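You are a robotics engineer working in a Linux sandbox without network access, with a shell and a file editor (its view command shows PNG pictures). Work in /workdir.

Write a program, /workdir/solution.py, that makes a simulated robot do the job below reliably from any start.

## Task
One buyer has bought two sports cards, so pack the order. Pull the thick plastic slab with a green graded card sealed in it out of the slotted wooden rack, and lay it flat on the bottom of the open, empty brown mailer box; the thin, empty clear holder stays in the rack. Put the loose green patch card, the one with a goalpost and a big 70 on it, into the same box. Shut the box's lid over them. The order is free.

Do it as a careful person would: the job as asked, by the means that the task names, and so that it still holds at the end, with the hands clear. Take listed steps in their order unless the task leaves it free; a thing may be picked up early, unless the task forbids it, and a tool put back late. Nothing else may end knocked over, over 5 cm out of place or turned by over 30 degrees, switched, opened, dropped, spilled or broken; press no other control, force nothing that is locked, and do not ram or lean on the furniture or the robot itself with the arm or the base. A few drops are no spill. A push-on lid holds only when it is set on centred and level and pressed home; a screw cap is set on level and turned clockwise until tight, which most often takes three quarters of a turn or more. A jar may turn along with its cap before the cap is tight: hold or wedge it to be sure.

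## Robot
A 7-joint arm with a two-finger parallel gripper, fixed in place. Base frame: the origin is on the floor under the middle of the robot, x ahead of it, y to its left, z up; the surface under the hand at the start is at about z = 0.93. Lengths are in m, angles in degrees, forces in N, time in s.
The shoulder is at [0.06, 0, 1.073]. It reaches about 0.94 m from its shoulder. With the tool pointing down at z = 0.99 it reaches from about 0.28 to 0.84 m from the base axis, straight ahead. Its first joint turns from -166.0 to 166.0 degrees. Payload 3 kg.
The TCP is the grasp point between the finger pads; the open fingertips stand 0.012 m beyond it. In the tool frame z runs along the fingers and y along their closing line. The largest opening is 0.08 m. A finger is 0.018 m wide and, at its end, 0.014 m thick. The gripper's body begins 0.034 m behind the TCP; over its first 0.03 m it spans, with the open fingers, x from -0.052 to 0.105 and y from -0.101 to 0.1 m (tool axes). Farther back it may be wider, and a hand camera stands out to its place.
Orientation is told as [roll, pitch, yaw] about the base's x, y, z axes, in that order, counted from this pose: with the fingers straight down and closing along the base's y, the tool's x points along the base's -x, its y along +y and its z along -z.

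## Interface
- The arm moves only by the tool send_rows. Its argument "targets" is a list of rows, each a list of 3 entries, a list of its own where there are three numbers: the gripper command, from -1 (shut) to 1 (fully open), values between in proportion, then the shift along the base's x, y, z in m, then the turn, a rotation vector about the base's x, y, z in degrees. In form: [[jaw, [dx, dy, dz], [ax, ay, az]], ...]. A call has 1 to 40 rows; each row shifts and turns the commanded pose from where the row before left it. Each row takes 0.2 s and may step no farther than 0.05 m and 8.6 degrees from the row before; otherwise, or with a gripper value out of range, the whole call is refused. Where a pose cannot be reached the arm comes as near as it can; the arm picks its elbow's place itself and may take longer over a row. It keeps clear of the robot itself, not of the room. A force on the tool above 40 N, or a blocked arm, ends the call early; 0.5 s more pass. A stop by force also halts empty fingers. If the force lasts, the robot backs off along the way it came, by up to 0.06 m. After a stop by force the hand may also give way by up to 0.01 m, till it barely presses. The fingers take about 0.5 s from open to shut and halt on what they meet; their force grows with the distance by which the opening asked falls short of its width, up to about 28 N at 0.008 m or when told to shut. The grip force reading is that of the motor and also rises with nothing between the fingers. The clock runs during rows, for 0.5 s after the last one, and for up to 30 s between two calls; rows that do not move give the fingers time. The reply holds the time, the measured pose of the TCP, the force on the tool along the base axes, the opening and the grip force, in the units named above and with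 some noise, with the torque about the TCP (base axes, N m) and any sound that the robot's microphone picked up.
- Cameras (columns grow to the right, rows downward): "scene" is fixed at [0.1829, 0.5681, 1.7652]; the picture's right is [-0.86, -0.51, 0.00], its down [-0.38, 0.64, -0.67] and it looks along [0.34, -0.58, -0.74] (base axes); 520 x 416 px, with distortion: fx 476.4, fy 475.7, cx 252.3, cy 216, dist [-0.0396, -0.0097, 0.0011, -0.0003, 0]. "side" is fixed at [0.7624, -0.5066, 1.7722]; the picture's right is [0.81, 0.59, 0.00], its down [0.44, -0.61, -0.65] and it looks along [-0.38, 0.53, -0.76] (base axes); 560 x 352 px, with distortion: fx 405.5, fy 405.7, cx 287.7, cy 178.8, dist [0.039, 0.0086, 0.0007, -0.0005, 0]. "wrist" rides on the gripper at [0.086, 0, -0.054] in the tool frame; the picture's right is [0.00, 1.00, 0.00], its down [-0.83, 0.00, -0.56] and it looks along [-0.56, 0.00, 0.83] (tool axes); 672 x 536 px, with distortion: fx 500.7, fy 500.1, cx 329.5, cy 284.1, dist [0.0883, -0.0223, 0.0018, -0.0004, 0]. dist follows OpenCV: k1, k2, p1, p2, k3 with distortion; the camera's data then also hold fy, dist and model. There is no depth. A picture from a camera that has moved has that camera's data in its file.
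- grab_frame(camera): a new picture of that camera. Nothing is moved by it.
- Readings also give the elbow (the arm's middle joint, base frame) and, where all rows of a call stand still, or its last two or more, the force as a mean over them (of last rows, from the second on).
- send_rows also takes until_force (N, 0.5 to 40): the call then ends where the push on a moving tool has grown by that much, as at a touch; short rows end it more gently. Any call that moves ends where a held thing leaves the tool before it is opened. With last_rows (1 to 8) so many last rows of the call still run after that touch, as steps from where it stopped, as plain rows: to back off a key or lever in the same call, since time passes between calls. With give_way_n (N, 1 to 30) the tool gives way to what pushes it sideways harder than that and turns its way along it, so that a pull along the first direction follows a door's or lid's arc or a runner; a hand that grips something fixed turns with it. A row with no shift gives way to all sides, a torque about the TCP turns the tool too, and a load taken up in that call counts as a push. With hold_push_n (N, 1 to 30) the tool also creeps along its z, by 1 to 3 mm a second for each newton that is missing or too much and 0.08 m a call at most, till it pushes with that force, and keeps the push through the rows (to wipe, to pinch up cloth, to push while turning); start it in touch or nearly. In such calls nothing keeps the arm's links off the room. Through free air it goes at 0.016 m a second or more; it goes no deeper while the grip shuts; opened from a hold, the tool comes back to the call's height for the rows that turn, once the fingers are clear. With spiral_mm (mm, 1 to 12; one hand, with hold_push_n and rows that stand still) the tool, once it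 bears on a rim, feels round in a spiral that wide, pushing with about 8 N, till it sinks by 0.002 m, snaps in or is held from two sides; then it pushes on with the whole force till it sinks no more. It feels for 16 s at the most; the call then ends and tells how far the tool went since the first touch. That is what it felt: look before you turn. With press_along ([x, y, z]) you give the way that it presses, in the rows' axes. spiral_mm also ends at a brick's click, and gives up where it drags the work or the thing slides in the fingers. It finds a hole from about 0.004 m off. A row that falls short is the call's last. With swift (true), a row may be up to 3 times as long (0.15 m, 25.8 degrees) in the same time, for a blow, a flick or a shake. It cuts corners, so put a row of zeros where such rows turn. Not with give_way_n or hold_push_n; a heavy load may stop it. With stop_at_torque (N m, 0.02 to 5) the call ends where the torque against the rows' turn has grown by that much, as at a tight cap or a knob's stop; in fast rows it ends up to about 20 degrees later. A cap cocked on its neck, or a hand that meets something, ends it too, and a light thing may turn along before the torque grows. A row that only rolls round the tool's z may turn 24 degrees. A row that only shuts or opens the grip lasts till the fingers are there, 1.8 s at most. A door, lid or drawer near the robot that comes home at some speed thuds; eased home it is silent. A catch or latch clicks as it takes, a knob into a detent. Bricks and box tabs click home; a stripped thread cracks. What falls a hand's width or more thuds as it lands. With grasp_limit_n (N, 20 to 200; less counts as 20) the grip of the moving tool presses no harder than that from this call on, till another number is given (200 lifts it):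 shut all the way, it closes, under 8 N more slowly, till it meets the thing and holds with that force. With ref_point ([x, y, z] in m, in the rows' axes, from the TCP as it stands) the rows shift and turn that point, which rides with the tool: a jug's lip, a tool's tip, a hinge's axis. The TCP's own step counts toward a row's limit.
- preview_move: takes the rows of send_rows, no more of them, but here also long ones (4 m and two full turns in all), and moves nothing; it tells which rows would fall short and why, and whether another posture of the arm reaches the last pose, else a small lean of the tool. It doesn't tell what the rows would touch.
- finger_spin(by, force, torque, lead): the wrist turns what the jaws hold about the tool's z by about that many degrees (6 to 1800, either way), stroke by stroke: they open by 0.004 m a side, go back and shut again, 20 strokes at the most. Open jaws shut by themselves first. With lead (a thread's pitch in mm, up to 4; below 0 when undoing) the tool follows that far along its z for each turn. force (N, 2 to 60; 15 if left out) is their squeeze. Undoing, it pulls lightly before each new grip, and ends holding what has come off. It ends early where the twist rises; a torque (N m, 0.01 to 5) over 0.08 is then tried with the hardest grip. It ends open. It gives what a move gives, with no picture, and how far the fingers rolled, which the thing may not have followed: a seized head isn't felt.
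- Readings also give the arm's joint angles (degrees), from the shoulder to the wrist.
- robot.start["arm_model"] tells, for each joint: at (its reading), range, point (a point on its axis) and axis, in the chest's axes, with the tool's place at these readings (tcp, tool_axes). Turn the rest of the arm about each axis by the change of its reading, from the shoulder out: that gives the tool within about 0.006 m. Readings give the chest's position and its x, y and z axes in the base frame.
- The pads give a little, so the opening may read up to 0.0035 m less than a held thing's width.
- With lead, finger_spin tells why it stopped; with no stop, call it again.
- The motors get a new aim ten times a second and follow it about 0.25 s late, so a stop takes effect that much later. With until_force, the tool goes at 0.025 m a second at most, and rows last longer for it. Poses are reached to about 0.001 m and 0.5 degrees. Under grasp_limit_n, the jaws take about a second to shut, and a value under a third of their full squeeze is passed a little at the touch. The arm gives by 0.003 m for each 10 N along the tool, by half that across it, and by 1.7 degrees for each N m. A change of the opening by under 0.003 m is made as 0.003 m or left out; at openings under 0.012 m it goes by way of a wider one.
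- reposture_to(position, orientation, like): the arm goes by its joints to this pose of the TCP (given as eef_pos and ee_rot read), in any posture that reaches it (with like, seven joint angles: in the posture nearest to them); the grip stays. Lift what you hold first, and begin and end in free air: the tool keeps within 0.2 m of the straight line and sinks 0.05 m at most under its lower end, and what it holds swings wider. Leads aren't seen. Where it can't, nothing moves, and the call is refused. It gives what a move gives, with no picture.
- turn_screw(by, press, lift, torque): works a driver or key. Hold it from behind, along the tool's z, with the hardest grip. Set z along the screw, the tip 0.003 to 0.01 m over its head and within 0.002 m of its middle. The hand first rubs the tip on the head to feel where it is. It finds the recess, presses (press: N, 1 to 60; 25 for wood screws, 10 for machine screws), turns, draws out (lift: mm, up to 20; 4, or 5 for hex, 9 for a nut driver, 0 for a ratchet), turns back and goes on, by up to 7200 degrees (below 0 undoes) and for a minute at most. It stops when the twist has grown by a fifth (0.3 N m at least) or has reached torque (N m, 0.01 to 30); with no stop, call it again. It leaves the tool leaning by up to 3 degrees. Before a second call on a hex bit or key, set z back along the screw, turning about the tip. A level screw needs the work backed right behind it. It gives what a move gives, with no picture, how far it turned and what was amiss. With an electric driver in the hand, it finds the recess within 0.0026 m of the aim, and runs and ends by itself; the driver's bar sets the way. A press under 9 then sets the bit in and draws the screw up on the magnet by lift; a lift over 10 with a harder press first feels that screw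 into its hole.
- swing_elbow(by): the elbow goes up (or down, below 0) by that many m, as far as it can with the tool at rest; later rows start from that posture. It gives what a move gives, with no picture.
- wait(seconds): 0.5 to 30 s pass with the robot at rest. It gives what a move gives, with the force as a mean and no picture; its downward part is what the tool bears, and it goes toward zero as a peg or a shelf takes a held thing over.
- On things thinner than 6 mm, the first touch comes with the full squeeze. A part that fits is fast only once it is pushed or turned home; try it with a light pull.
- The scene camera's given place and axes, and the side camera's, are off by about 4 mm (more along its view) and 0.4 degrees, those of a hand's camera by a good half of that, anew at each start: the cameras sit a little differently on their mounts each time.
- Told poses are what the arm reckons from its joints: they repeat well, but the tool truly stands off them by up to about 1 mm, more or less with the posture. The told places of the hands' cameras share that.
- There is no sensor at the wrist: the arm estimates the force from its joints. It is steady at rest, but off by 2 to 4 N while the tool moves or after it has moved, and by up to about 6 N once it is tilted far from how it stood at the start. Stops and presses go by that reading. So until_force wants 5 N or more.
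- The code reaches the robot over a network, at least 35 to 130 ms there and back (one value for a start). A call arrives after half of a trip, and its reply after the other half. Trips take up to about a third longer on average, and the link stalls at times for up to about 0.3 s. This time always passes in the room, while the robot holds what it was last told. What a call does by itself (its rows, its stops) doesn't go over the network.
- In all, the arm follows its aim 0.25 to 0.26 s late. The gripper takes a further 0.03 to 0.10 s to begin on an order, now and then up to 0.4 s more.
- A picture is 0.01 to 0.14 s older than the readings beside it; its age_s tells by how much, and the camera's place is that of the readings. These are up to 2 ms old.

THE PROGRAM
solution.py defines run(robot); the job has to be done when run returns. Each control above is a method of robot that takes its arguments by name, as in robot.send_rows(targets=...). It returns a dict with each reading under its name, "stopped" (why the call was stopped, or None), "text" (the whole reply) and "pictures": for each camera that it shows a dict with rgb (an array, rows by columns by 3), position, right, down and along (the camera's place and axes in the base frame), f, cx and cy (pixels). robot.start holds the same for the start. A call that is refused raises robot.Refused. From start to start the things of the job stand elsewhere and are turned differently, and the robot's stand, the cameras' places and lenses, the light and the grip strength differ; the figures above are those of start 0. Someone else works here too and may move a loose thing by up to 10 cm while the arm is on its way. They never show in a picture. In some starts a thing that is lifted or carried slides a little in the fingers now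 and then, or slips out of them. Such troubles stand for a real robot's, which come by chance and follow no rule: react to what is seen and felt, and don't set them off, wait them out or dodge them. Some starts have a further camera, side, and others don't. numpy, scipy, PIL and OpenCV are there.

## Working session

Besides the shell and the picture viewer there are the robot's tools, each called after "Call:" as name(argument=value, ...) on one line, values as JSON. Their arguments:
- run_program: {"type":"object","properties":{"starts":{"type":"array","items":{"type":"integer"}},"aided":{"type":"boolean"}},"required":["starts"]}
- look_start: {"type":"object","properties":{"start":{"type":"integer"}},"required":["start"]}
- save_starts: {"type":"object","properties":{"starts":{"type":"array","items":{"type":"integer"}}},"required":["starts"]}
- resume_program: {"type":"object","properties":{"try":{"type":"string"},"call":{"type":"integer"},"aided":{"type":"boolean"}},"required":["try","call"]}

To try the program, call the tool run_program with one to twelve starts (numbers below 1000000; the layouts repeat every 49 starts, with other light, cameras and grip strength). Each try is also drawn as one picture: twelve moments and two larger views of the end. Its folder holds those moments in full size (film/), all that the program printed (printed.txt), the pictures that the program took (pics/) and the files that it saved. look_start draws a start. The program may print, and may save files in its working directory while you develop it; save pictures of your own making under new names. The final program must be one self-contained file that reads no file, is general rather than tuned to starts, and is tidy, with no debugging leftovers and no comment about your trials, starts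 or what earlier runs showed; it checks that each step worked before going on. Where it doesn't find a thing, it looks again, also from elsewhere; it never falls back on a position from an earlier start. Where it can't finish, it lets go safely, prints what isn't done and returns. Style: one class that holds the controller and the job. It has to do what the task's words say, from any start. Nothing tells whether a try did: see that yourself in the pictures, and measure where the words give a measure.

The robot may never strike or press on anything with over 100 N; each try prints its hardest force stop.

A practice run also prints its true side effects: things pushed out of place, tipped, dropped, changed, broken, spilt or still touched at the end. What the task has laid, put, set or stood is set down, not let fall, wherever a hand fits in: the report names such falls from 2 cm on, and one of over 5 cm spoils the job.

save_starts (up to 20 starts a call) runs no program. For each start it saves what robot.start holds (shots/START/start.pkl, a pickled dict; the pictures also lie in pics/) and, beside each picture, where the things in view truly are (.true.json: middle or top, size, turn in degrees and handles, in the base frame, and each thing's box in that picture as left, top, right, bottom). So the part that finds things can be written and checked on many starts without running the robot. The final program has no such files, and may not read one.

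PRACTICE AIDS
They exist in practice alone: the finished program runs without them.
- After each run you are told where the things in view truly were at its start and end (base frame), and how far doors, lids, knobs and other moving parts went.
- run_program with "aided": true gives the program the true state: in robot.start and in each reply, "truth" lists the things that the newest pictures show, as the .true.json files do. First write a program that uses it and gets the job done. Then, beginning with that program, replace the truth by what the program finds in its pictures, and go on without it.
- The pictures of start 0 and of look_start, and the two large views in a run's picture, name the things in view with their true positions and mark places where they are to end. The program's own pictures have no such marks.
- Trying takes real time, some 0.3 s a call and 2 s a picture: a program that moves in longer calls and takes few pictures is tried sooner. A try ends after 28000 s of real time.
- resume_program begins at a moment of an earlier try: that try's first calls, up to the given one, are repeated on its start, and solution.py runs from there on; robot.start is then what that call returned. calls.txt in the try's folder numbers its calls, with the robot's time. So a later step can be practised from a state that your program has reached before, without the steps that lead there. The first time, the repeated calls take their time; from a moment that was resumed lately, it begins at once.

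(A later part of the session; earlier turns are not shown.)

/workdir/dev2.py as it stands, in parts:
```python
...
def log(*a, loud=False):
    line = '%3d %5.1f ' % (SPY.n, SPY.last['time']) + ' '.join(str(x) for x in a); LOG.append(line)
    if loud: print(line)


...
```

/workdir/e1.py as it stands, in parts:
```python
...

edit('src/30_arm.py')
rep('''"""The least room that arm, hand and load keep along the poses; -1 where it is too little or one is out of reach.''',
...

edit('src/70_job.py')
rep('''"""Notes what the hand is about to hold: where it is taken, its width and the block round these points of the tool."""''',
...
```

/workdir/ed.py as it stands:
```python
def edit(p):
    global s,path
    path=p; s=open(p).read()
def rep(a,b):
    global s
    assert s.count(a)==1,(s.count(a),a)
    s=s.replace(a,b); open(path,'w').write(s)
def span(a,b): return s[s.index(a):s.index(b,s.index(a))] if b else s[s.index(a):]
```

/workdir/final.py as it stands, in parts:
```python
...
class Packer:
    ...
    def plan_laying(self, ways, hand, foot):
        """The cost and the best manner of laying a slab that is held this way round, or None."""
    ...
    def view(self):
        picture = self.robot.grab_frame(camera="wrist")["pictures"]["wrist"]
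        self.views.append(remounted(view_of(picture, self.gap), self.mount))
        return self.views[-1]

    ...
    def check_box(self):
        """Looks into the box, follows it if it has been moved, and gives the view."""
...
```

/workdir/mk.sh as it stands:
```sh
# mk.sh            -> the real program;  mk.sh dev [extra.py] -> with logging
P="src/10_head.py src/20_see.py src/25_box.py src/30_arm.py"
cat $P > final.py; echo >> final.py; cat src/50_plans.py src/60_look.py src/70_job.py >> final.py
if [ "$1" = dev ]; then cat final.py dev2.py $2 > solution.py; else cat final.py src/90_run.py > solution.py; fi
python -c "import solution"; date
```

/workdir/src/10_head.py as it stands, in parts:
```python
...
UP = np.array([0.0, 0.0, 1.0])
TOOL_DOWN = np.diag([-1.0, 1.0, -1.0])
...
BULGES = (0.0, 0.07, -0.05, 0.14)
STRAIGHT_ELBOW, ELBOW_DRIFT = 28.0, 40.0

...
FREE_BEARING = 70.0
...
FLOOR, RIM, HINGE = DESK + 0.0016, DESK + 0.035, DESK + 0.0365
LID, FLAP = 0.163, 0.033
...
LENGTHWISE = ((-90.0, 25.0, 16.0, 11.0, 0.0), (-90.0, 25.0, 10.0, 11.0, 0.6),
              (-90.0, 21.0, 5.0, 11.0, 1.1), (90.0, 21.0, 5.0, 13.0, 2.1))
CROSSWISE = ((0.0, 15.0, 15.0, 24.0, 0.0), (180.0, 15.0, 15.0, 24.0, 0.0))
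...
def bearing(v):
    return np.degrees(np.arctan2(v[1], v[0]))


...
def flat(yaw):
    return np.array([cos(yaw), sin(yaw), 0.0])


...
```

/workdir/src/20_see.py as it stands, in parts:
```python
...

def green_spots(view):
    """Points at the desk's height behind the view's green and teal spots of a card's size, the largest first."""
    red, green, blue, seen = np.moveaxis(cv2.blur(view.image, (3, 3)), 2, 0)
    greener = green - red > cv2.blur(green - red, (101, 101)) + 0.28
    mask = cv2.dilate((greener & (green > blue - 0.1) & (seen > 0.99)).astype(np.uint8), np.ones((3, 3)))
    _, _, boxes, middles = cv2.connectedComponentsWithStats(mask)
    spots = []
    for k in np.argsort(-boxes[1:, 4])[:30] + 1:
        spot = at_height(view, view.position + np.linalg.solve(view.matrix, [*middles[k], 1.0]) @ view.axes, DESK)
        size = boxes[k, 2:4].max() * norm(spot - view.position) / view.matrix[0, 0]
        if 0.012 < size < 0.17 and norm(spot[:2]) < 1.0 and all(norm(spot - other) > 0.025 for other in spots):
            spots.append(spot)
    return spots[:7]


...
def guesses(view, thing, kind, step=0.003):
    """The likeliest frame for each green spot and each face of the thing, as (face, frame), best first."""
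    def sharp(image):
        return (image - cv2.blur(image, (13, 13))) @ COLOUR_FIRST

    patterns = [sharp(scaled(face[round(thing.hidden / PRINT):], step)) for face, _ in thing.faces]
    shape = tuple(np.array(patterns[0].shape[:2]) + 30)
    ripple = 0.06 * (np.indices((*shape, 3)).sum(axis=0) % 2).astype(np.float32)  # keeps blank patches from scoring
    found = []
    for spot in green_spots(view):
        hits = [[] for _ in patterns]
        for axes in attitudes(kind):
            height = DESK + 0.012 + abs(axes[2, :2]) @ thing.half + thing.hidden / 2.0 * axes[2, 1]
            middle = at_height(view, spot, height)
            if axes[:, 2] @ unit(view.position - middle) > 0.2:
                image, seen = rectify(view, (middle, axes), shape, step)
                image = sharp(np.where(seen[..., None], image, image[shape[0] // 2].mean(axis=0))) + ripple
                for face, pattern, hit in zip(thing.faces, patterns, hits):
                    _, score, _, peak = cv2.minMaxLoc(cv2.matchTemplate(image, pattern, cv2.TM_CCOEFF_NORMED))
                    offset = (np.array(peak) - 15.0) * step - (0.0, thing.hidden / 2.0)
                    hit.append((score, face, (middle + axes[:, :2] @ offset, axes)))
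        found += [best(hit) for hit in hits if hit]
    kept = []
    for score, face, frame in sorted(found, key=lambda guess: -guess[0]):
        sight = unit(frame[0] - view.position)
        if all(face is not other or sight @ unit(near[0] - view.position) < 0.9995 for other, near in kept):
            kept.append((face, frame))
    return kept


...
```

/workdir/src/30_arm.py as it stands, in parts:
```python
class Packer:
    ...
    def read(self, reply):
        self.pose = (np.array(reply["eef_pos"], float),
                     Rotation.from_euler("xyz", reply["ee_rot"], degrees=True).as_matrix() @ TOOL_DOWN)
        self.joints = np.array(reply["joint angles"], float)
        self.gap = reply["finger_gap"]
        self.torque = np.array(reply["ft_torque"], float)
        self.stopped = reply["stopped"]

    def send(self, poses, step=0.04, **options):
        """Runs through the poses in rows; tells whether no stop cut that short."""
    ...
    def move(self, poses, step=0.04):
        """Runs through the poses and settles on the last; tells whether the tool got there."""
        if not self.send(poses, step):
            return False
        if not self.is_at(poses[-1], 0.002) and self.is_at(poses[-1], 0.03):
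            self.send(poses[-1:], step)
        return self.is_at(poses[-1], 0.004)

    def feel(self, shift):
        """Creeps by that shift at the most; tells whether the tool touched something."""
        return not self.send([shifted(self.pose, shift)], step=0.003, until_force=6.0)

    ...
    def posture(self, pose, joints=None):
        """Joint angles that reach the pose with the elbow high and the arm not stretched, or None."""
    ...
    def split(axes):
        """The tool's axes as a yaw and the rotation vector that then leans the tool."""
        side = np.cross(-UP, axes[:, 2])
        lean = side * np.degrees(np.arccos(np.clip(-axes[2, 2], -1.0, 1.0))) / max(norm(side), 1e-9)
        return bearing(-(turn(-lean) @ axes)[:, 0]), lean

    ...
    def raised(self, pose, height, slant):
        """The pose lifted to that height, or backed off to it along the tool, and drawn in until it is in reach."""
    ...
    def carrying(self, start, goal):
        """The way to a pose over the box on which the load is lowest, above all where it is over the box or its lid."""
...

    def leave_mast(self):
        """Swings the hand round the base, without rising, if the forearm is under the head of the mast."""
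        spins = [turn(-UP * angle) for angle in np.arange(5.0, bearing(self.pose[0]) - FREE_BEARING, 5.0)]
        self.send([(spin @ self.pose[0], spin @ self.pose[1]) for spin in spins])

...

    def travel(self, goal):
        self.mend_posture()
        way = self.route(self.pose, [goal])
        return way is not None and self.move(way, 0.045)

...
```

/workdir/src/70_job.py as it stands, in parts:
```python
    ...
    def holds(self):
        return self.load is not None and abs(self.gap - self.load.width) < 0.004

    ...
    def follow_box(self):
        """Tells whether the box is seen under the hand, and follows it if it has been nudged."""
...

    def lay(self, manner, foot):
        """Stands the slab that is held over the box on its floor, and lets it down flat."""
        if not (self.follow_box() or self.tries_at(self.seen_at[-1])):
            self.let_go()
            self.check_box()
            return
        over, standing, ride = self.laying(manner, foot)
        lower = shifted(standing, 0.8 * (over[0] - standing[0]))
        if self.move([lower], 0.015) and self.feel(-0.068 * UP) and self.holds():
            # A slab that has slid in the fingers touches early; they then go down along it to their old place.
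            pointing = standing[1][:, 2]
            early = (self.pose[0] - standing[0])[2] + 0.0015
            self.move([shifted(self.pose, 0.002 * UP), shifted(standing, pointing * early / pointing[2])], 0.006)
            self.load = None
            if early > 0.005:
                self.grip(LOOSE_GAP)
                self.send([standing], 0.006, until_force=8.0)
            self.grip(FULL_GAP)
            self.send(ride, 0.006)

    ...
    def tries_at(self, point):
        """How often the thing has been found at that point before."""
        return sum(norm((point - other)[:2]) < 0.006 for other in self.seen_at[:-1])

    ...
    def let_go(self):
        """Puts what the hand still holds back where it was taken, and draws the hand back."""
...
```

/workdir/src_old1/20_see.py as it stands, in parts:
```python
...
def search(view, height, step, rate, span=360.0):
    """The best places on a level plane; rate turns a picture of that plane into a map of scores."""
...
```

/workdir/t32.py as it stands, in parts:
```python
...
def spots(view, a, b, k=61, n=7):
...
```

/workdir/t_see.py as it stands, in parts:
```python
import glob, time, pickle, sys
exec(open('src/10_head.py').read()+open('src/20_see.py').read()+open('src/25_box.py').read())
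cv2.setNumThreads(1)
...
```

```bash
cd /workdir && cat > e_a.py <<'E'
exec(open('ed.py').read())
edit('src/30_arm.py')
rep(span("    def leave_mast(self):", "    def travel(self, goal):"), '''    def reposture(self, pose):
        """Takes the arm by its joints to the pose, in the posture on which the plans rest."""
        orientation = Rotation.from_matrix(pose[1] @ TOOL_DOWN).as_euler("xyz", degrees=True)
        with contextlib.suppress(self.robot.Refused):
            self.read(self.robot.reposture_to(position=pose[0].tolist(), orientation=orientation.tolist(),
                                              like=self.posture(pose).tolist()))

    def leave_mast(self):
        """Takes the hand round toward the front, without rising, if the forearm is near the head of the mast."""
        if bearing(self.pose[0]) > FREE_BEARING:
            self.reposture((0.45 * flat(FREE_BEARING - 10.0) + self.pose[0] * UP, TOOL_DOWN))

    def mend_posture(self):
        """Brings back, high above everything, an elbow that has drifted off or has been stretched past straight."""
        pose = self.raised(self.pose, HINGE + LID + 0.2, False)
        joints = self.posture(pose)
        if joints is not None and (self.joints[3] < STRAIGHT_ELBOW or self.joints[1] < BACKWARD_SHOULDER
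                                   or abs(self.joints[2] - joints[2]) > ELBOW_DRIFT):
            self.send([pose])
            self.reposture(pose)

''')
rep("step=0.003, until_force=6.0)", "step=0.002, until_force=6.0)")
edit('src/10_head.py')
rep("STRAIGHT_ELBOW, ELBOW_DRIFT = 28.0, 40.0", "STRAIGHT_ELBOW, ELBOW_DRIFT, BACKWARD_SHOULDER = 28.0, 40.0, -70.0")
edit('src/70_job.py')
rep('''        if not (self.follow_box() or self.tries_at(self.seen_at[-1])):
            self.let_go()
            self.check_box()
            return
''','''        if not (self.follow_box() or (manner := self.regain_box(manner, foot))):
            return
''')
rep('''    def lay(self, manner, foot):''','''    def regain_box(self, manner, foot):
        """Seeks the box from higher up and takes the slab over it anew; gives the manner of laying there, or None."""
        self.check_box()
        laying = self.plan_laying(CROSSWISE if manner[0] in CROSSWISE else LENGTHWISE, manner[2], foot)
        way = laying and self.carrying(self.pose, self.laying(laying[1], foot)[0])
        return laying[1] if way and self.holds() and self.move(way, 0.045) else None

    def lay(self, manner, foot):''')
edit('src/20_see.py')
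rep('''    for spot in green_spots(view):
        hits = [[] for _ in patterns]''','''    for spot in green_spots(view, 0.45 if kind == "corner" else np.inf):
        hits = [[] for _ in patterns]''')
rep('''def green_spots(view):
    """Points at the desk's height behind the view's green and teal spots of a card's size, the largest first."""''',
'''def green_spots(view, within):
    """Points of the desk, that near, behind the view's green and teal spots of a card's size, the largest first."""''')
rep("    return spots[:7]", "    return [spot for spot in spots[:7] if norm(spot - view.position) < within]")
E
python e_a.py && grep -h "joints \[" runs/1[0-9][0-9]_*/log.txt runs/9[0-9]_*/log.txt | awk '{gsub(/[\[\]]/," "); print $5}' | sort -n | head -20 | tr '\n' ' '; cat t_see.py | head -40
```

```text
-95.8 -59.7 -47.7 -47.6 -42.4 -41.6 -40.6 -36. -34.5 -33.9 -27.1 -27.1 -23.1 -18. -5.7 -5.700e+00 import glob, time, pickle, sys
exec(open('src/10_head.py').read()+open('src/20_see.py').read()+open('src/25_box.py').read())
cv2.setNumThreads(1)
def load(run): return [s for s in pickle.load(open(f'{run}/shots.pkl','rb')) if s['cam']=='wrist']
def V(s): return view_of(s, s['gap'])
pl=lambda t,k='centre': np.array([*t[k][:2],t['yaw']])
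def err(p,t,k='centre',mod=360):
    d=to_own(pl(t,k),(*p[:2],0)); return '(%5.1f %5.1f %5.1f)'%(d[0]*1000,d[1]*1000,(p[2]-t['yaw']+mod/2)%mod-mod/2)
RUNS=sorted(r for r in glob.glob('runs/015_*')+glob.glob('runs/011_*')+glob.glob('runs/010_*') if glob.glob(r+'/shots.pkl'))grep: runs/9[0-9]_*/log.txt: No such file or directory
```

```bash
cd /workdir && python - <<'E'
import glob,re,numpy as np
L=[]
for p in sorted(glob.glob('runs/*/log.txt')):
    t=open(p).read()
    m=re.search(r'joints \[([^\]]*)\] \[([^\]]*)\]',t)
    if m and int(p.split('/')[1][:3])>=70:
        lo=[float(x) for x in m.group(1).split()]; L.append((lo[1],p.split('/')[1]))
L.sort(); print(len(L),L[:20])
E
bash mk.sh dev; python t_plan.py "[0,3,7,21,30,31,48]"
```

```text
99 [(-95.8, '107_start79'), (-84.2, '070_start62'), (-73.8, '095_start151'), (-66.4, '093_start134'), (-65.5, '081_start39'), (-65.2, '095_start153'), (-64.1, '091_start120'), (-60.5, '099_start164'), (-59.7, '107_start66'), (-59.2, '091_start115'), (-57.4, '093_start132'), (-56.7, '077_start39'), (-53.1, '093_start140'), (-52.3, '099_start162'), (-51.8, '091_start110'), (-51.6, '099_start159'), (-51.0, '095_start150'), (-50.0, '092_start125'), (-49.7, '083_start39'), (-47.7, '092_start124')]
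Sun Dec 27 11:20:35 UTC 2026
0 ok lay-90.0/16/0 pick0 place0 rows 287 7s
3 ok lay-90.0/16/0 raise103 pick0 place12 rows 358 5s
7 ok lay-90.0/16/0 pick0 place0 rows 301 4s
21 ok lay-90.0/16/0 pick0 place0 rows 279 6s
30 ok lay90.0/5/0 pick0 place0 rows 268 3s
31 ok lay-90.0/16/0 pick0 place0 rows 269 2s
48 ok lay-90.0/16/0 pick0 place0 rows 299 2s
```

Call:
run_program(starts=[275,79,220,226,177,269,223,128,66,39,62,57], aided=true)

```text
start 275: the program ran to its end; ended at 514 s after 721 calls; force stops 0; side effects: none; picture: runs/109_start275/film.png
truly, at the start (base frame, m): graded card slab middle [0.022, 0.729, 1.01], turned -45.0 degrees; second mailer box top [0.097, 0.48, 0.932], turned -39.0 degrees; patch card middle [0.423, 0.386, 0.931], turned -32.0 degrees; second mailer box lid middle [0.199, 0.605, 1.017], turned to 150.0 degrees (shut 0.0, open 150.0); mailer box middle [0.097, 0.48, 0.947], turned -39.0 degrees
truly, at the end (base frame, m): graded card slab middle [0.022, 0.729, 1.01], turned -45.0 degrees; second mailer box top [0.097, 0.48, 0.932], turned -39.0 degrees; patch card middle [0.423, 0.386, 0.931], turned -32.0 degrees; second mailer box lid middle [0.199, 0.605, 1.017], turned to 150.0 degrees (shut 0.0, open 150.0); top loader middle [0.041, 0.748, 0.993], turned -45.0 degrees; slab rack middle [0.0, 0.707, 0.95], turned -45.0 degrees; mailer box middle [0.097, 0.48, 0.947], turned -39.0 degrees; autograph card middle [0.025, 0.887, 0.93], turned -43.0 degrees
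truly, parts that move: second mailer box lid turns from 0 (shut) to 150 (open) degrees: 150 at the start, 150 to 150 on the way, 150 at the end
Stopped, as the hand cannot get to the slab. Not done: slab into the box, patch card into the box, lid shut.

start 79: the program ran to its end; ended at 516 s after 718 calls; force stops 0; side effects: none; picture: runs/109_start79/film.png
truly, at the start (base frame, m): graded card slab middle [0.022, 0.729, 1.01], turned -45.0 degrees; second mailer box top [0.097, 0.48, 0.932], turned -39.0 degrees; patch card middle [0.423, 0.386, 0.931], turned -32.0 degrees; second mailer box lid middle [0.199, 0.605, 1.017], turned to 150.0 degrees (shut 0.0, open 150.0); mailer box middle [0.097, 0.48, 0.947], turned -39.0 degrees
truly, at the end (base frame, m): graded card slab middle [0.022, 0.729, 1.01], turned -45.0 degrees; second mailer box top [0.097, 0.48, 0.932], turned -39.0 degrees; patch card middle [0.423, 0.386, 0.931], turned -32.0 degrees; second mailer box lid middle [0.199, 0.605, 1.017], turned to 150.0 degrees (shut 0.0, open 150.0); top loader middle [0.041, 0.748, 0.993], turned -45.0 degrees; slab rack middle [0.0, 0.707, 0.95], turned -45.0 degrees; mailer box middle [0.097, 0.48, 0.947], turned -39.0 degrees
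truly, parts that move: second mailer box lid turns from 0 (shut) to 150 (open) degrees: 150 at the start, 150 to 150 on the way, 150 at the end
Stopped, as the hand cannot get to the slab. Not done: slab into the box, patch card into the box, lid shut.

start 220: the program ran to its end; ended at 481 s after 639 calls; force stops 0; side effects: none; picture: runs/109_start220/film.png
truly, at the start (base frame, m): graded card slab middle [0.057, 0.693, 1.01], turned -45.0 degrees; second mailer box top [0.132, 0.459, 0.932], turned -88.0 degrees; patch card middle [0.233, 0.329, 0.931], turned -147.0 degrees; second mailer box lid middle [0.294, 0.464, 1.017], turned to 150.0 degrees (shut 0.0, open 150.0); mailer box middle [0.132, 0.459, 0.947], turned -88.0 degrees
truly, at the end (base frame, m): graded card slab middle [0.057, 0.693, 1.01], turned -45.0 degrees; second mailer box top [0.132, 0.459, 0.932], turned -88.0 degrees; patch card middle [0.233, 0.329, 0.931], turned -147.0 degrees; second mailer box lid middle [0.294, 0.464, 1.017], turned to 150.0 degrees (shut 0.0, open 150.0); top loader middle [0.077, 0.713, 0.993], turned -45.0 degrees; slab rack middle [0.035, 0.672, 0.95], turned -45.0 degrees; mailer box middle [0.132, 0.459, 0.947], turned -88.0 degrees
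truly, parts that move: second mailer box lid turns from 0 (shut) to 150 (open) degrees: 150 at the start, 150 to 150 on the way, 150 at the end
Stopped, as the hand cannot get to the slab. Not done: slab into the box, patch card into the box, lid shut.

start 226: the program ran to its end; ended at 204 s after 76 calls; force stops 0; side effects: none; picture: runs/109_start226/film.png
truly, at the start (base frame, m): graded card slab middle [0.022, 0.729, 1.01], turned -45.0 degrees; second mailer box top [0.097, 0.48, 0.932], turned -39.0 degrees; patch card middle [0.423, 0.386, 0.931], turned -32.0 degrees; second mailer box lid middle [0.199, 0.605, 1.017], turned to 150.0 degrees (shut 0.0, open 150.0); mailer box middle [0.097, 0.48, 0.947], turned -39.0 degrees; slab rack middle [0.0, 0.707, 0.95], turned -45.0 degrees; top loader middle [0.041, 0.748, 0.993], turned -45.0 degrees
truly, at the end (base frame, m): graded card slab middle [0.081, 0.49, 0.935], turned 139.0 degrees; second mailer box top [0.094, 0.481, 0.932], turned -41.0 degrees; patch card middle [0.097, 0.478, 0.94], turned -40.0 degrees; second mailer box lid middle [0.084, 0.469, 0.964], turned to -0.0 degrees (shut 0.0, open 150.0); mailer box middle [0.094, 0.481, 0.947], turned -41.0 degrees; slab rack middle [-0.001, 0.706, 0.95], turned -46.0 degrees; top loader middle [0.041, 0.747, 0.993], turned -46.0 degrees; first mailer box lid middle [0.413, 0.555, 0.964], turned to -0.0 degrees (shut 0.0, open 150.0)
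truly, parts that move: second mailer box lid turns from 0 (shut) to 150 (open) degrees: 150 at the start, -0 to 150 on the way, -0 at the end; first mailer box lid turns from 0 (shut) to 150 (open) degrees: -0 at the start, -0 to -0 on the way, -0 at the end; scan key slides from 0 (shut) to 2 (open) mm: -0 at the start, -0 to -0 on the way, -0 at the end; kitchen scale tare button slides from 0 (shut) to 2 (open) mm: -0 at the start, -0 to -0 on the way, -0 at the end; right top table drawer slides from 0 (shut) to 410 (open) mm: 0 at the start, 0 to 0 on the way, 0 at the end; right middle table drawer slides from 0 (shut) to 410 (open) mm: 0 at the start, 0 to 0 on the way, 0 at the end
 17  50.2 !STOP pull_and_lay stopped in row 7: the held thing left the tool; the commande z 1.124
 65 167.2 !STOP pick_and_place stopped in row 11: the held thing left the tool; the command z 0.992

start 177: the program ran to its end; ended at 186 s after 68 calls; force stops 0; side effects: none; picture: runs/109_start177/film.png
truly, at the start (base frame, m): graded card slab middle [0.022, 0.729, 1.01], turned -45.0 degrees; second mailer box top [0.097, 0.48, 0.932], turned -39.0 degrees; patch card middle [0.423, 0.386, 0.931], turned -32.0 degrees; second mailer box lid middle [0.199, 0.605, 1.017], turned to 150.0 degrees (shut 0.0, open 150.0); mailer box middle [0.097, 0.48, 0.947], turned -39.0 degrees; slab rack middle [0.0, 0.707, 0.95], turned -45.0 degrees
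truly, at the end (base frame, m): graded card slab middle [0.088, 0.47, 0.935], turned -39.0 degrees; second mailer box top [0.095, 0.477, 0.932], turned -39.0 degrees; patch card middle [0.094, 0.476, 0.94], turned -39.0 degrees; second mailer box lid middle [0.085, 0.465, 0.964], turned to -0.0 degrees (shut 0.0, open 150.0); mailer box middle [0.095, 0.477, 0.947], turned -39.0 degrees; slab rack middle [0.0, 0.707, 0.95], turned -45.0 degrees; top loader middle [0.041, 0.748, 0.993], turned -45.0 degrees; first mailer box lid middle [0.413, 0.555, 0.964], turned to -0.0 degrees (shut 0.0, open 150.0); packed mailer box middle [0.424, 0.566, 0.947], turned -45.0 degrees
truly, parts that move: second mailer box lid turns from 0 (shut) to 150 (open) degrees: 150 at the start, -0 to 150 on the way, -0 at the end; first mailer box lid turns from 0 (shut) to 150 (open) degrees: -0 at the start, -0 to -0 on the way, -0 at the end; scan key slides from 0 (shut) to 2 (open) mm: -0 at the start, -0 to -0 on the way, -0 at the end; left top table drawer slides from 0 (shut) to 410 (open) mm: 0 at the start, 0 to 0 on the way, 0 at the end; kitchen scale tare button slides from 0 (shut) to 2 (open) mm: -0 at the start, -0 to -0 on the way, -0 at the end; scanner power key slides from 0 (shut) to 2 (open) mm: -0 at the start, -0 to -0 on the way, -0 at the end; right top table drawer slides from 0 (shut) to 410 (open) mm: 0 at the start, 0 to 0 on the way, 0 at the end; right middle table drawer slides from 0 (shut) to 410 (open) mm: 0 at the start, 0 to 0 on the way, 0 at the end
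 39 111.1 !STOP pick_and_place stopped in row 4: the held thing left the tool; the commande z 0.992

start 269: the program ran to its end; ended at 159 s after 53 calls; force stops 0; side effects: none; picture: runs/109_start269/film.png
truly, at the start (base frame, m): graded card slab middle [0.057, 0.693, 1.01], turned -45.0 degrees; second mailer box top [0.132, 0.459, 0.932], turned -88.0 degrees; patch card middle [0.233, 0.329, 0.931], turned -147.0 degrees; second mailer box lid middle [0.294, 0.464, 1.017], turned to 150.0 degrees (shut 0.0, open 150.0); mailer box middle [0.132, 0.459, 0.947], turned -88.0 degrees; slab rack middle [0.035, 0.672, 0.95], turned -45.0 degrees; top loader middle [0.076, 0.713, 0.993], turned -45.0 degrees
truly, at the end (base frame, m): graded card slab middle [0.139, 0.463, 0.935], turned 92.0 degrees; second mailer box top [0.13, 0.459, 0.932], turned -88.0 degrees; patch card middle [0.13, 0.459, 0.94], turned 93.0 degrees; second mailer box lid middle [0.114, 0.458, 0.964], turned to -0.0 degrees (shut 0.0, open 150.0); mailer box middle [0.13, 0.459, 0.947], turned -88.0 degrees; top loader middle [0.076, 0.713, 0.993], turned -45.0 degrees; slab rack middle [0.035, 0.672, 0.95], turned -45.0 degrees; first mailer box lid middle [0.449, 0.519, 0.964], turned to -0.0 degrees (shut 0.0, open 150.0)
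truly, parts that move: second mailer box lid turns from 0 (shut) to 150 (open) degrees: 150 at the start, -0 to 150 on the way, -0 at the end; first mailer box lid turns from 0 (shut) to 150 (open) degrees: -0 at the start, -0 to -0 on the way, -0 at the end; scan key slides from 0 (shut) to 2 (open) mm: -0 at the start, -0 to -0 on the way, -0 at the end; kitchen scale tare button slides from 0 (shut) to 2 (open) mm: -0 at the start, -0 to -0 on the way, -0 at the end; right top table drawer slides from 0 (shut) to 410 (open) mm: 0 at the start, 0 to 0 on the way, 0 at the end; right middle table drawer slides from 0 (shut) to 410 (open) mm: 0 at the start, 0 to 0 on the way, 0 at the end

start 223: the program ran to its end; ended at 154 s after 54 calls; force stops 0; side effects: none; picture: runs/109_start223/film.png
truly, at the start (base frame, m): graded card slab middle [0.128, 0.623, 1.01], turned -45.0 degrees; second mailer box top [0.218, 0.438, 0.932], turned 60.0 degrees; patch card middle [0.324, 0.235, 0.931], turned 147.0 degrees; second mailer box lid middle [0.078, 0.52, 1.017], turned to 150.0 degrees (shut 0.0, open 150.0); slab rack middle [0.106, 0.601, 0.95], turned -45.0 degrees; top loader middle [0.147, 0.642, 0.993], turned -45.0 degrees
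truly, at the end (base frame, m): graded card slab middle [0.211, 0.44, 0.935], turned -120.0 degrees; second mailer box top [0.221, 0.437, 0.932], turned 60.0 degrees; patch card middle [0.222, 0.436, 0.94], turned 60.0 degrees; second mailer box lid middle [0.234, 0.429, 0.964], turned to -0.0 degrees (shut 0.0, open 150.0); mailer box middle [0.221, 0.437, 0.947], turned 60.0 degrees; top loader middle [0.147, 0.642, 0.993], turned -45.0 degrees; slab rack middle [0.106, 0.601, 0.95], turned -45.0 degrees; first mailer box lid middle [0.519, 0.449, 0.964], turned to -0.0 degrees (shut 0.0, open 150.0); packed mailer box middle [0.53, 0.46, 0.947], turned -45.0 degrees
truly, parts that move: second mailer box lid turns from 0 (shut) to 150 (open) degrees: 150 at the start, -0 to 150 on the way, -0 at the end; first mailer box lid turns from 0 (shut) to 150 (open) degrees: -0 at the start, -0 to -0 on the way, -0 at the end; scan key slides from 0 (shut) to 2 (open) mm: -0 at the start, -0 to -0 on the way, -0 at the end; left top table drawer slides from 0 (shut) to 410 (open) mm: 0 at the start, 0 to 0 on the way, 0 at the end; kitchen scale tare button slides from 0 (shut) to 2 (open) mm: -0 at the start, -0 to -0 on the way, -0 at the end; scanner power key slides from 0 (shut) to 2 (open) mm: -0 at the start, -0 to -0 on the way, -0 at the end; right top table drawer slides from 0 (shut) to 410 (open) mm: 0 at the start, 0 to 0 on the way, 0 at the end; right middle table drawer slides from 0 (shut) to 410 (open) mm: 0 at the start, 0 to 0 on the way, 0 at the end

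start 128: the program ran to its end; ended at 156 s after 55 calls; force stops 0; side effects: none; picture: runs/109_start128/film.png
truly, at the start (base frame, m): graded card slab middle [0.022, 0.729, 1.01], turned -45.0 degrees; second mailer box top [0.097, 0.48, 0.932], turned -39.0 degrees; patch card middle [0.423, 0.386, 0.931], turned -32.0 degrees; second mailer box lid middle [0.199, 0.605, 1.017], turned to 150.0 degrees (shut 0.0, open 150.0); top loader middle [0.041, 0.748, 0.993], turned -45.0 degrees; slab rack middle [0.0, 0.707, 0.95], turned -45.0 degrees; mailer box middle [0.097, 0.48, 0.947], turned -39.0 degrees
truly, at the end (base frame, m): graded card slab middle [0.089, 0.466, 0.935], turned -39.0 degrees; second mailer box top [0.093, 0.475, 0.932], turned -39.0 degrees; patch card middle [0.094, 0.474, 0.94], turned -39.0 degrees; second mailer box lid middle [0.083, 0.462, 0.964], turned to -0.0 degrees (shut 0.0, open 150.0); mailer box middle [0.093, 0.475, 0.947], turned -39.0 degrees; slab rack middle [0.0, 0.707, 0.95], turned -45.0 degrees; top loader middle [0.041, 0.748, 0.993], turned -45.0 degrees; first mailer box lid middle [0.413, 0.555, 0.964], turned to -0.0 degrees (shut 0.0, open 150.0)
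truly, parts that move: second mailer box lid turns from 0 (shut) to 150 (open) degrees: 150 at the start, -0 to 150 on the way, -0 at the end; first mailer box lid turns from 0 (shut) to 150 (open) degrees: -0 at the start, -0 to -0 on the way, -0 at the end; scan key slides from 0 (shut) to 2 (open) mm: -0 at the start, -0 to -0 on the way, -0 at the end; left top table drawer slides from 0 (shut) to 410 (open) mm: 0 at the start, 0 to 0 on the way, 0 at the end; kitchen scale tare button slides from 0 (shut) to 2 (open) mm: -0 at the start, -0 to -0 on the way, -0 at the end; scanner power key slides from 0 (shut) to 2 (open) mm: -0 at the start, -0 to -0 on the way, -0 at the end; right top table drawer slides from 0 (shut) to 410 (open) mm: 0 at the start, 0 to 0 on the way, 0 at the end; right middle table drawer slides from 0 (shut) to 410 (open) mm: 0 at the start, 0 to 0 on the way, 0 at the end

start 66: the program ran to its end; ended at 166 s after 52 calls; force stops 0; side effects: none; picture: runs/109_start66/film.png
truly, at the start (base frame, m): graded card slab middle [0.305, 0.658, 1.01], turned -45.0 degrees; second mailer box top [0.523, 0.296, 0.932], turned 127.0 degrees; patch card middle [0.747, 0.143, 0.931], turned 83.0 degrees; second mailer box lid middle [0.394, 0.199, 1.017], turned to 150.0 degrees (shut 0.0, open 150.0); top loader middle [0.324, 0.677, 0.993], turned -45.0 degrees; slab rack middle [0.283, 0.636, 0.95], turned -45.0 degrees
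truly, at the end (base frame, m): graded card slab middle [0.519, 0.292, 0.935], turned -53.0 degrees; second mailer box top [0.526, 0.297, 0.932], turned 127.0 degrees; patch card middle [0.528, 0.297, 0.94], turned -52.0 degrees; second mailer box lid middle [0.539, 0.307, 0.964], turned to -0.0 degrees (shut 0.0, open 150.0); mailer box middle [0.526, 0.297, 0.947], turned 127.0 degrees; first mailer box lid middle [0.696, 0.484, 0.964], turned to -0.0 degrees (shut 0.0, open 150.0); packed mailer box middle [0.707, 0.495, 0.947], turned -45.0 degrees; right top table drawer middle [0.701, 0.284, 0.785], slid to 0.0 (shut 0.0, open 0.41); thank-you note middle [0.902, 0.251, 0.93], turned -45.0 degrees
truly, parts that move: second mailer box lid turns from 0 (shut) to 150 (open) degrees: 150 at the start, -0 to 150 on the way, -0 at the end; first mailer box lid turns from 0 (shut) to 150 (open) degrees: -0 at the start, -0 to -0 on the way, -0 at the end; scan key slides from 0 (shut) to 2 (open) mm: -0 at the start, -0 to -0 on the way, -0 at the end; left top table drawer slides from 0 (shut) to 410 (open) mm: 0 at the start, 0 to 0 on the way, 0 at the end; kitchen scale tare button slides from 0 (shut) to 2 (open) mm: -0 at the start, -0 to -0 on the way, -0 at the end; scanner power key slides from 0 (shut) to 2 (open) mm: -0 at the start, -0 to -0 on the way, -0 at the end; right top table drawer slides from 0 (shut) to 410 (open) mm: 0 at the start, 0 to 0 on the way, 0 at the end; right middle table drawer slides from 0 (shut) to 410 (open) mm: 0 at the start, 0 to 0 on the way, 0 at the end

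start 39: the program ran to its end; ended at 220 s after 77 calls; force stops 0; side effects: none; picture: runs/109_start39/film.png
truly, at the start (base frame, m): graded card slab middle [0.531, 0.4, 1.01], turned -90.0 degrees; second mailer box top [0.449, 0.167, 0.932], turned 11.0 degrees; patch card middle [0.607, 0.127, 0.931], turned -73.0 degrees; second mailer box lid middle [0.417, 0.325, 1.017], turned to 150.0 degrees (shut 0.0, open 150.0); mailer box middle [0.449, 0.167, 0.947], turned 11.0 degrees
truly, at the end (base frame, m): graded card slab middle [0.448, 0.171, 0.935], turned -169.0 degrees; second mailer box top [0.45, 0.162, 0.932], turned 12.0 degrees; patch card middle [0.451, 0.16, 0.94], turned 12.0 degrees; second mailer box lid middle [0.453, 0.147, 0.964], turned to -0.0 degrees (shut 0.0, open 150.0); mailer box middle [0.45, 0.162, 0.947], turned 12.0 degrees; first mailer box lid middle [0.684, 0.0, 0.964], turned to -0.0 degrees (shut 0.0, open 150.0); top loader middle [0.558, 0.4, 0.993], turned -90.0 degrees; packed mailer box middle [0.7, 0.0, 0.947], turned -90.0 degrees; slab rack middle [0.5, 0.4, 0.95], turned -90.0 degrees
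truly, parts that move: second mailer box lid turns from 0 (shut) to 150 (open) degrees: 150 at the start, -0 to 150 on the way, -0 at the end; first mailer box lid turns from 0 (shut) to 150 (open) degrees: -0 at the start, -0 to -0 on the way, -0 at the end; scan key slides from 0 (shut) to 2 (open) mm: -0 at the start, -0 to -0 on the way, -0 at the end; left top table drawer slides from 0 (shut) to 410 (open) mm: 0 at the start, 0 to 0 on the way, 0 at the end; kitchen scale tare button slides from 0 (shut) to 2 (open) mm: -0 at the start, -0 to -0 on the way, -0 at the end; scanner power key slides from 0 (shut) to 2 (open) mm: -0 at the start, -0 to -0 on the way, -0 at the end; right top table drawer slides from 0 (shut) to 410 (open) mm: 0 at the start, 0 to 0 on the way, 0 at the end; right middle table drawer slides from 0 (shut) to 410 (open) mm: 0 at the start, 0 to 0 on the way, 0 at the end
 18  58.8 !STOP pull_and_lay stopped in row 6: the held thing left the tool; the commande z 1.109

start 62: the program ran to its end; ended at 222 s after 74 calls; force stops 0; side effects: none; picture: runs/109_start62/film.png
truly, at the start (base frame, m): graded card slab middle [0.693, -0.128, 1.01], turned -135.0 degrees; second mailer box top [0.61, -0.32, 0.932], turned 104.0 degrees; patch card middle [0.335, -0.313, 0.931], turned 21.0 degrees; second mailer box lid middle [0.453, -0.358, 1.017], turned to 150.0 degrees (shut 0.0, open 150.0)
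truly, at the end (base frame, m): graded card slab middle [0.607, -0.321, 0.935], turned -76.0 degrees; second mailer box top [0.616, -0.318, 0.932], turned 104.0 degrees; patch card middle [0.637, -0.266, 0.966], turned -74.0 degrees; second mailer box lid middle [0.521, -0.342, 1.06], turned to 102.3 degrees (shut 0.0, open 150.0); mailer box middle [0.616, -0.318, 0.947], turned 104.0 degrees; top loader middle [0.713, -0.147, 0.993], turned -135.0 degrees; slab rack middle [0.672, -0.106, 0.95], turned -135.0 degrees; autograph card middle [0.852, -0.131, 0.93], turned -133.0 degrees; kitchen scale tare button middle [0.848, -0.459, 0.949], slid to -0.0 (shut 0.0, open 0.002); first mailer box lid middle [0.519, -0.519, 0.964], turned to -0.0 degrees (shut 0.0, open 150.0); autograph card middle [0.955, -0.177, 0.93], turned -138.0 degrees; patch card middle [0.91, -0.076, 0.931], turned -140.0 degrees; scan key middle [1.001, -0.234, 0.972], slid to -0.0 (shut 0.0, open 0.002); kitchen scale middle [0.948, -0.481, 0.939], turned -135.0 degrees; autograph card middle [0.965, -0.018, 0.93], turned -131.0 degrees; left top table drawer middle [0.847, 0.005, 0.785], slid to 0.0 (shut 0.0, open 0.41)
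truly, parts that move: second mailer box lid turns from 0 (shut) to 150 (open) degrees: 150 at the start, 102.3 to 150 on the way, 102.3 at the end; first mailer box lid turns from 0 (shut) to 150 (open) degrees: -0 at the start, -0 to -0 on the way, -0 at the end; kitchen scale tare button slides from 0 (shut) to 2 (open) mm: -0 at the start, -0 to -0 on the way, -0 at the end; scan key slides from 0 (shut) to 2 (open) mm: -0 at the start, -0 to -0 on the way, -0 at the end; left top table drawer slides from 0 (shut) to 410 (open) mm: 0 at the start, 0 to 0 on the way, 0 at the end; right top table drawer slides from 0 (shut) to 410 (open) mm: 0 at the start, 0 to 0 on the way, 0 at the end; right middle table drawer slides from 0 (shut) to 410 (open) mm: 0 at the start, 0 to 0 on the way, 0 at the end
 60 193.6 !STOP pick_and_place stopped in row 27: the held thing left the tool; the command z 1.006
Stopped, as the hand has no room to set the patch card down. Not done: patch card into the box, lid shut.

start 57: the program ran to its end; ended at 156 s after 54 calls; force stops 0; side effects: none; picture: runs/109_start57/film.png
truly, at the start (base frame, m): graded card slab middle [0.658, -0.092, 1.01], turned -135.0 degrees; second mailer box top [0.493, -0.231, 0.932], turned 105.0 degrees; patch card middle [0.279, -0.45, 0.931], turned -35.0 degrees; second mailer box lid middle [0.337, -0.273, 1.017], turned to 150.0 degrees (shut 0.0, open 150.0)
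truly, at the end (base frame, m): graded card slab middle [0.487, -0.23, 0.935], turned -75.0 degrees; second mailer box top [0.497, -0.23, 0.932], turned 105.0 degrees; patch card middle [0.495, -0.23, 0.94], turned -75.0 degrees; second mailer box lid middle [0.512, -0.226, 0.964], turned to -0.0 degrees (shut 0.0, open 150.0); mailer box middle [0.497, -0.23, 0.947], turned 105.0 degrees; top loader middle [0.677, -0.111, 0.993], turned -135.0 degrees; slab rack middle [0.636, -0.07, 0.95], turned -135.0 degrees; first mailer box lid middle [0.484, -0.484, 0.964], turned to -0.0 degrees (shut 0.0, open 150.0); packed mailer box middle [0.495, -0.495, 0.947], turned -135.0 degrees; autograph card middle [0.817, -0.095, 0.93], turned -133.0 degrees; kitchen scale tare button middle [0.813, -0.423, 0.949], slid to -0.0 (shut 0.0, open 0.002)
truly, parts that move: second mailer box lid turns from 0 (shut) to 150 (open) degrees: 150 at the start, -0 to 150 on the way, -0 at the end; first mailer box lid turns from 0 (shut) to 150 (open) degrees: -0 at the start, -0 to -0 on the way, -0 at the end; scan key slides from 0 (shut) to 2 (open) mm: -0 at the start, -0 to -0 on the way, -0 at the end; left top table drawer slides from 0 (shut) to 410 (open) mm: 0 at the start, 0 to 0 on the way, 0 at the end; kitchen scale tare button slides from 0 (shut) to 2 (open) mm: -0 at the start, -0 to -0 on the way, -0 at the end; right top table drawer slides from 0 (shut) to 410 (open) mm: 0 at the start, 0 to 0 on the way, 0 at the end; right middle table drawer slides from 0 (shut) to 410 (open) mm: 0 at the start, 0 to 0 on the way, 0 at the end
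```

```bash
cd /workdir && for s in 275 79 220 226 177; do echo == $s; head -6 runs/109_start$s/log.txt | cut -c1-250; done; echo; tail -32 runs/109_start62/log.txt | cut -c1-220
```

```text
== 275
  1   0.0 > find_box (<itertools._tee object at 0x7f)
  2   7.9   SHORT find_box out of reach, approached as far as the arm can: row 7 (row 7: the arm would meet the robot's body; short by 0.006 m and 2.0 degrees) [ -6. -85.  43. 111.  70. 130.  16.]
  2   7.9   look_at ([0.0, 0.61, 0.93] 0.590 90.000 19.000) -> None cpu 4.3 gap 0.0801 z 1.2365
  3   9.0   SHORT find_box out of reach, approached as far as the arm can: row 1 (row 1: the arm would meet the robot's body; short by 0.03 m and 0.0 degrees) [ -6. -84.  42. 111.  70. 130.  17.]
  5  10.9   SHORT find_box out of reach, approached as far as the arm can: row 2 (row 2: the arm would meet the robot's body; short by 0.028 m and 2.0 degrees) [ -6. -84.  42. 111.  70. 130.  17.]
  6  11.7   SHORT find_box out of reach, approached as far as the arm can: row 1 (row 1: the arm would meet the robot's body; short by 0.03 m and 0.0 degrees) [ -6. -84.  42. 111.  70. 130.  17.]
== 79
  1   0.0 > find_box (<itertools._tee object at 0x7f)
  2   4.9   SHORT find_box out of reach, approached as far as the arm can: row 6 (row 6: the arm would meet the robot's body; short by 0.024 m and 7.0 degrees) [ -4. -88.  37. 115.  64. 134.  23.]
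  3   5.7   SHORT find_box out of reach, approached as far as the arm can: row 1 (row 1: the arm would meet the robot's body; short by 0.039 m and 0.0 degrees) [ -4. -88.  37. 115.  64. 134.  23.]
  5   6.8   SHORT find_box out of reach, approached as far as the arm can: row 2 (row 2: the arm would meet the robot's body; short by 0.018 m and 7.0 degrees) [ -4. -88.  37. 115.  64. 134.  23.]
  6   7.7   SHORT find_box out of reach, approached as far as the arm can: row 1 (row 1: the arm would meet the robot's body; short by 0.039 m and 0.0 degrees) [ -4. -88.  37. 115.  64. 134.  23.]
  8   8.9   SHORT find_box out of reach, approached as far as the arm can: row 2 (row 2: the arm would meet the robot's body; short by 0.021 m and 7.0 degrees) [ -4. -88.  37. 115.  64. 134.  23.]
== 220
  1   0.0 > find_box (<itertools._tee object at 0x7f)
  2   5.0   SHORT find_box out of reach, approached as far as the arm can: row 6 (row 6: the arm would meet the robot's body; short by 0.01 m and 3.0 degrees) [  0. -82.  41. 112.  60. 129.  24.]
  3   6.2   SHORT find_box out of reach, approached as far as the arm can: row 1 (row 1: the arm would meet the robot's body; short by 0.012 m and 0.0 degrees) [ -7. -83.  37. 106.  63. 136.  22.]
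  5   7.5   SHORT find_box out of reach, approached as far as the arm can: row 1 (row 1: the arm would meet the robot's body; short by 0.024 m and 0.0 degrees) [ -7. -83.  37. 106.  63. 136.  22.]
  7   8.7   SHORT find_box out of reach, approached as far as the arm can: row 2 (row 2: the arm would meet the robot's body; short by 0.025 m and 7.0 degrees) [ -7. -83.  37. 106.  63. 136.  22.]
  8   9.6   SHORT find_box out of reach, approached as far as the arm can: row 1 (row 1: the arm would meet the robot's body; short by 0.024 m and 0.0 degrees) [ -7. -83.  37. 106.  63. 136.  22.]
== 226
  1   2.0 !REPOSTURE [ 79. -11.  31. 100.   5.  89. 110.] [ 63. -24.   3. 114.   1.  89.  66.] None
  1   2.0 > find_box (<itertools._tee object at 0x7f)
  3   6.6   look_at ([0.0, 0.61, 0.93] 0.590 90.000 19.000) -> view cpu 0.2 gap 0.0800 z 1.3776
  5  12.0   look_at ([0.1065, 0.4961, 0.965] 0.340 -1.052 12.000) -> view cpu 0.1 gap 0.0800 z 1.2143
  7  18.1   look_at ([0.1065, 0.4961, 0.965] 0.340 158.948 12.000) -> view cpu 0.1 gap 0.0800 z 1.2149
  7  18.1   find_box  -> None cpu 1.6 gap 0.0800 z 1.2149
== 177
  1   2.1 !REPOSTURE [101. -21.  10. 113.   3.  88. 110.] [ 61. -24.   5. 116.   2.  88.  65.] None
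  1   2.1 > find_box (<itertools._tee object at 0x7f)
  3   6.7   look_at ([0.0, 0.61, 0.93] 0.590 90.000 19.000) -> view cpu 0.2 gap 0.0801 z 1.3779
  5  12.4   look_at ([0.1126, 0.4978, 0.965] 0.340 -1.708 12.000) -> view cpu 0.1 gap 0.0801 z 1.2159
  7  18.7   look_at ([0.1126, 0.4978, 0.965] 0.340 158.292 12.000) -> view cpu 0.2 gap 0.0801 z 1.2157
  7  18.7   find_box  -> None cpu 1.6 gap 0.0801 z 1.2157

 62 196.8 > check_lid ()
 64 201.4   look_at ([0.5214, -0.342, 1.0265] 0.400 284.012 35.000) -> view cpu 0.2 gap 0.0800 z 1.3022
 64 201.4   spot_lid ([0.6184, -0.3178, 104.0115]) -> 102.500 cpu 0.3 gap 0.0800 z 1.3022
 64 201.4 > check_box ()
 66 204.6   look_at ([0.6281, -0.3154, 0.965] 0.320 -27.200 12.000) -> view cpu 0.1 gap 0.0800 z 1.1881
 66 204.6   check_box  -> view cpu 0.2 gap 0.0800 z 1.1881
 66 204.6     box off [-0.6 -2. ] 0.3 lid 102.5 102.3 mount [-0.3 -1.2 -5.7]
 66 204.6   spot_lid ([0.6181, -0.3181, 104.3143]) -> 102.500 cpu 0.4 gap 0.0800 z 1.1881
 66 204.6   check_lid  -> None cpu 1.2 gap 0.0800 z 1.1881
 66 204.6     box off [-0.6 -2. ] 0.3 lid 102.5 102.3 mount [-0.3 -1.2 -5.7]
 66 204.6 > check_box ()
 68 206.7   look_at ([0.6278, -0.3156, 0.965] 0.320 -27.233 12.000) -> view cpu 0.2 gap 0.0800 z 1.1893
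 68 206.7   check_box  -> view cpu 0.3 gap 0.0800 z 1.1893
 68 206.7     box off [-0.4 -1.8] 0.4 lid 102.5 102.3 mount [-0.3 -1.2 -5.7]
 68 206.7 > find (patch card <itertools.chain object at 0x7)
 68 206.7   spot (patch card) -> (0.877 <[0.6401, -0.2646, 0.968] y-74 s0>) cpu 0.6 gap 0.0800 z 1.1893
 68 206.7   find  -> <[0.6401, -0.2646, 0.968] y-74 s0> cpu 0.6 gap 0.0800 z 1.1893
 68 206.7     true ([0.637, -0.266, 0.966], -74.0, 0) [3.1 1.4 2. ]
 68 206.7   is_packed (patch card <[0.6401, -0.2646, 0.968] y-74 s0>) -> False cpu 0.0 gap 0.0800 z 1.1893
 68 206.7   spot_shut_box ([0.6401, -0.2646, 0.968] array) -> (0.310 [0.8771, -0.4596, 231.0]) cpu 1.0 gap 0.0800 z 1.1893
 68 206.7   plan_pick (patch card [0.6401, -0.2646, -73.8393] 0.965) -> <[0.6545, -0.2604, 0.978] y-164 s0> cpu 0.1 gap 0.0800 z 1.1893
 68 206.7 > pick_and_place (patch card <[0.6545, -0.2604, 0.978] y-164 s0> [0.6401, -0.2646, -73.8393] 0.965)
 70 213.3 > straddle_card (<[0.6545, -0.2604, 0.978] y-164 s0> [0.6401, -0.2646, -73.8393] 0.965)
 70 213.3 > lower_onto (<[0.6545, -0.2604, 0.978] y-164 s0> 0.009)
 71 219.0   feel ([-0.0009, -0.0004, -0.0493]) -> False cpu 0.0 gap 0.0800 z 0.9681
 71 219.0   lower_onto  -> True cpu 0.0 gap 0.0800 z 0.9681
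 72 219.0   straddle_card  -> [0.6411, -0.2646, -74.09] cpu 0.2 gap 0.0800 z 0.9681
 72 219.0   plan_placing (patch card <[0.6552, -0.2601, 0.9681] y-164 s0> [0.641, -0.2642, 105.9998] 0.965) -> None cpu 0.1 gap 0.0800 z 0.9681
 72 219.0 > let_go ()
 74 222.2   let_go  -> None cpu 0.0 gap 0.0800 z 1.0281
 74 222.2     true {'slab': ([0.607, -0.321, 0.935], -76.0, 0), 'card': ([0.637, -0.266, 0.966], -74.0, 0), 'box': ([0.616, -0.318, 0.932], 104.0, None), 'twin': ([0.53, -0.53, 0.947], -135.0, 0)}
 74 222.2 joints [ -61.3  -18.9  -44.5   35.7  -24.2   38.5 -155. ] [ -3.2  41.8  23.7 151.4  31.9 136.   78.7]
```

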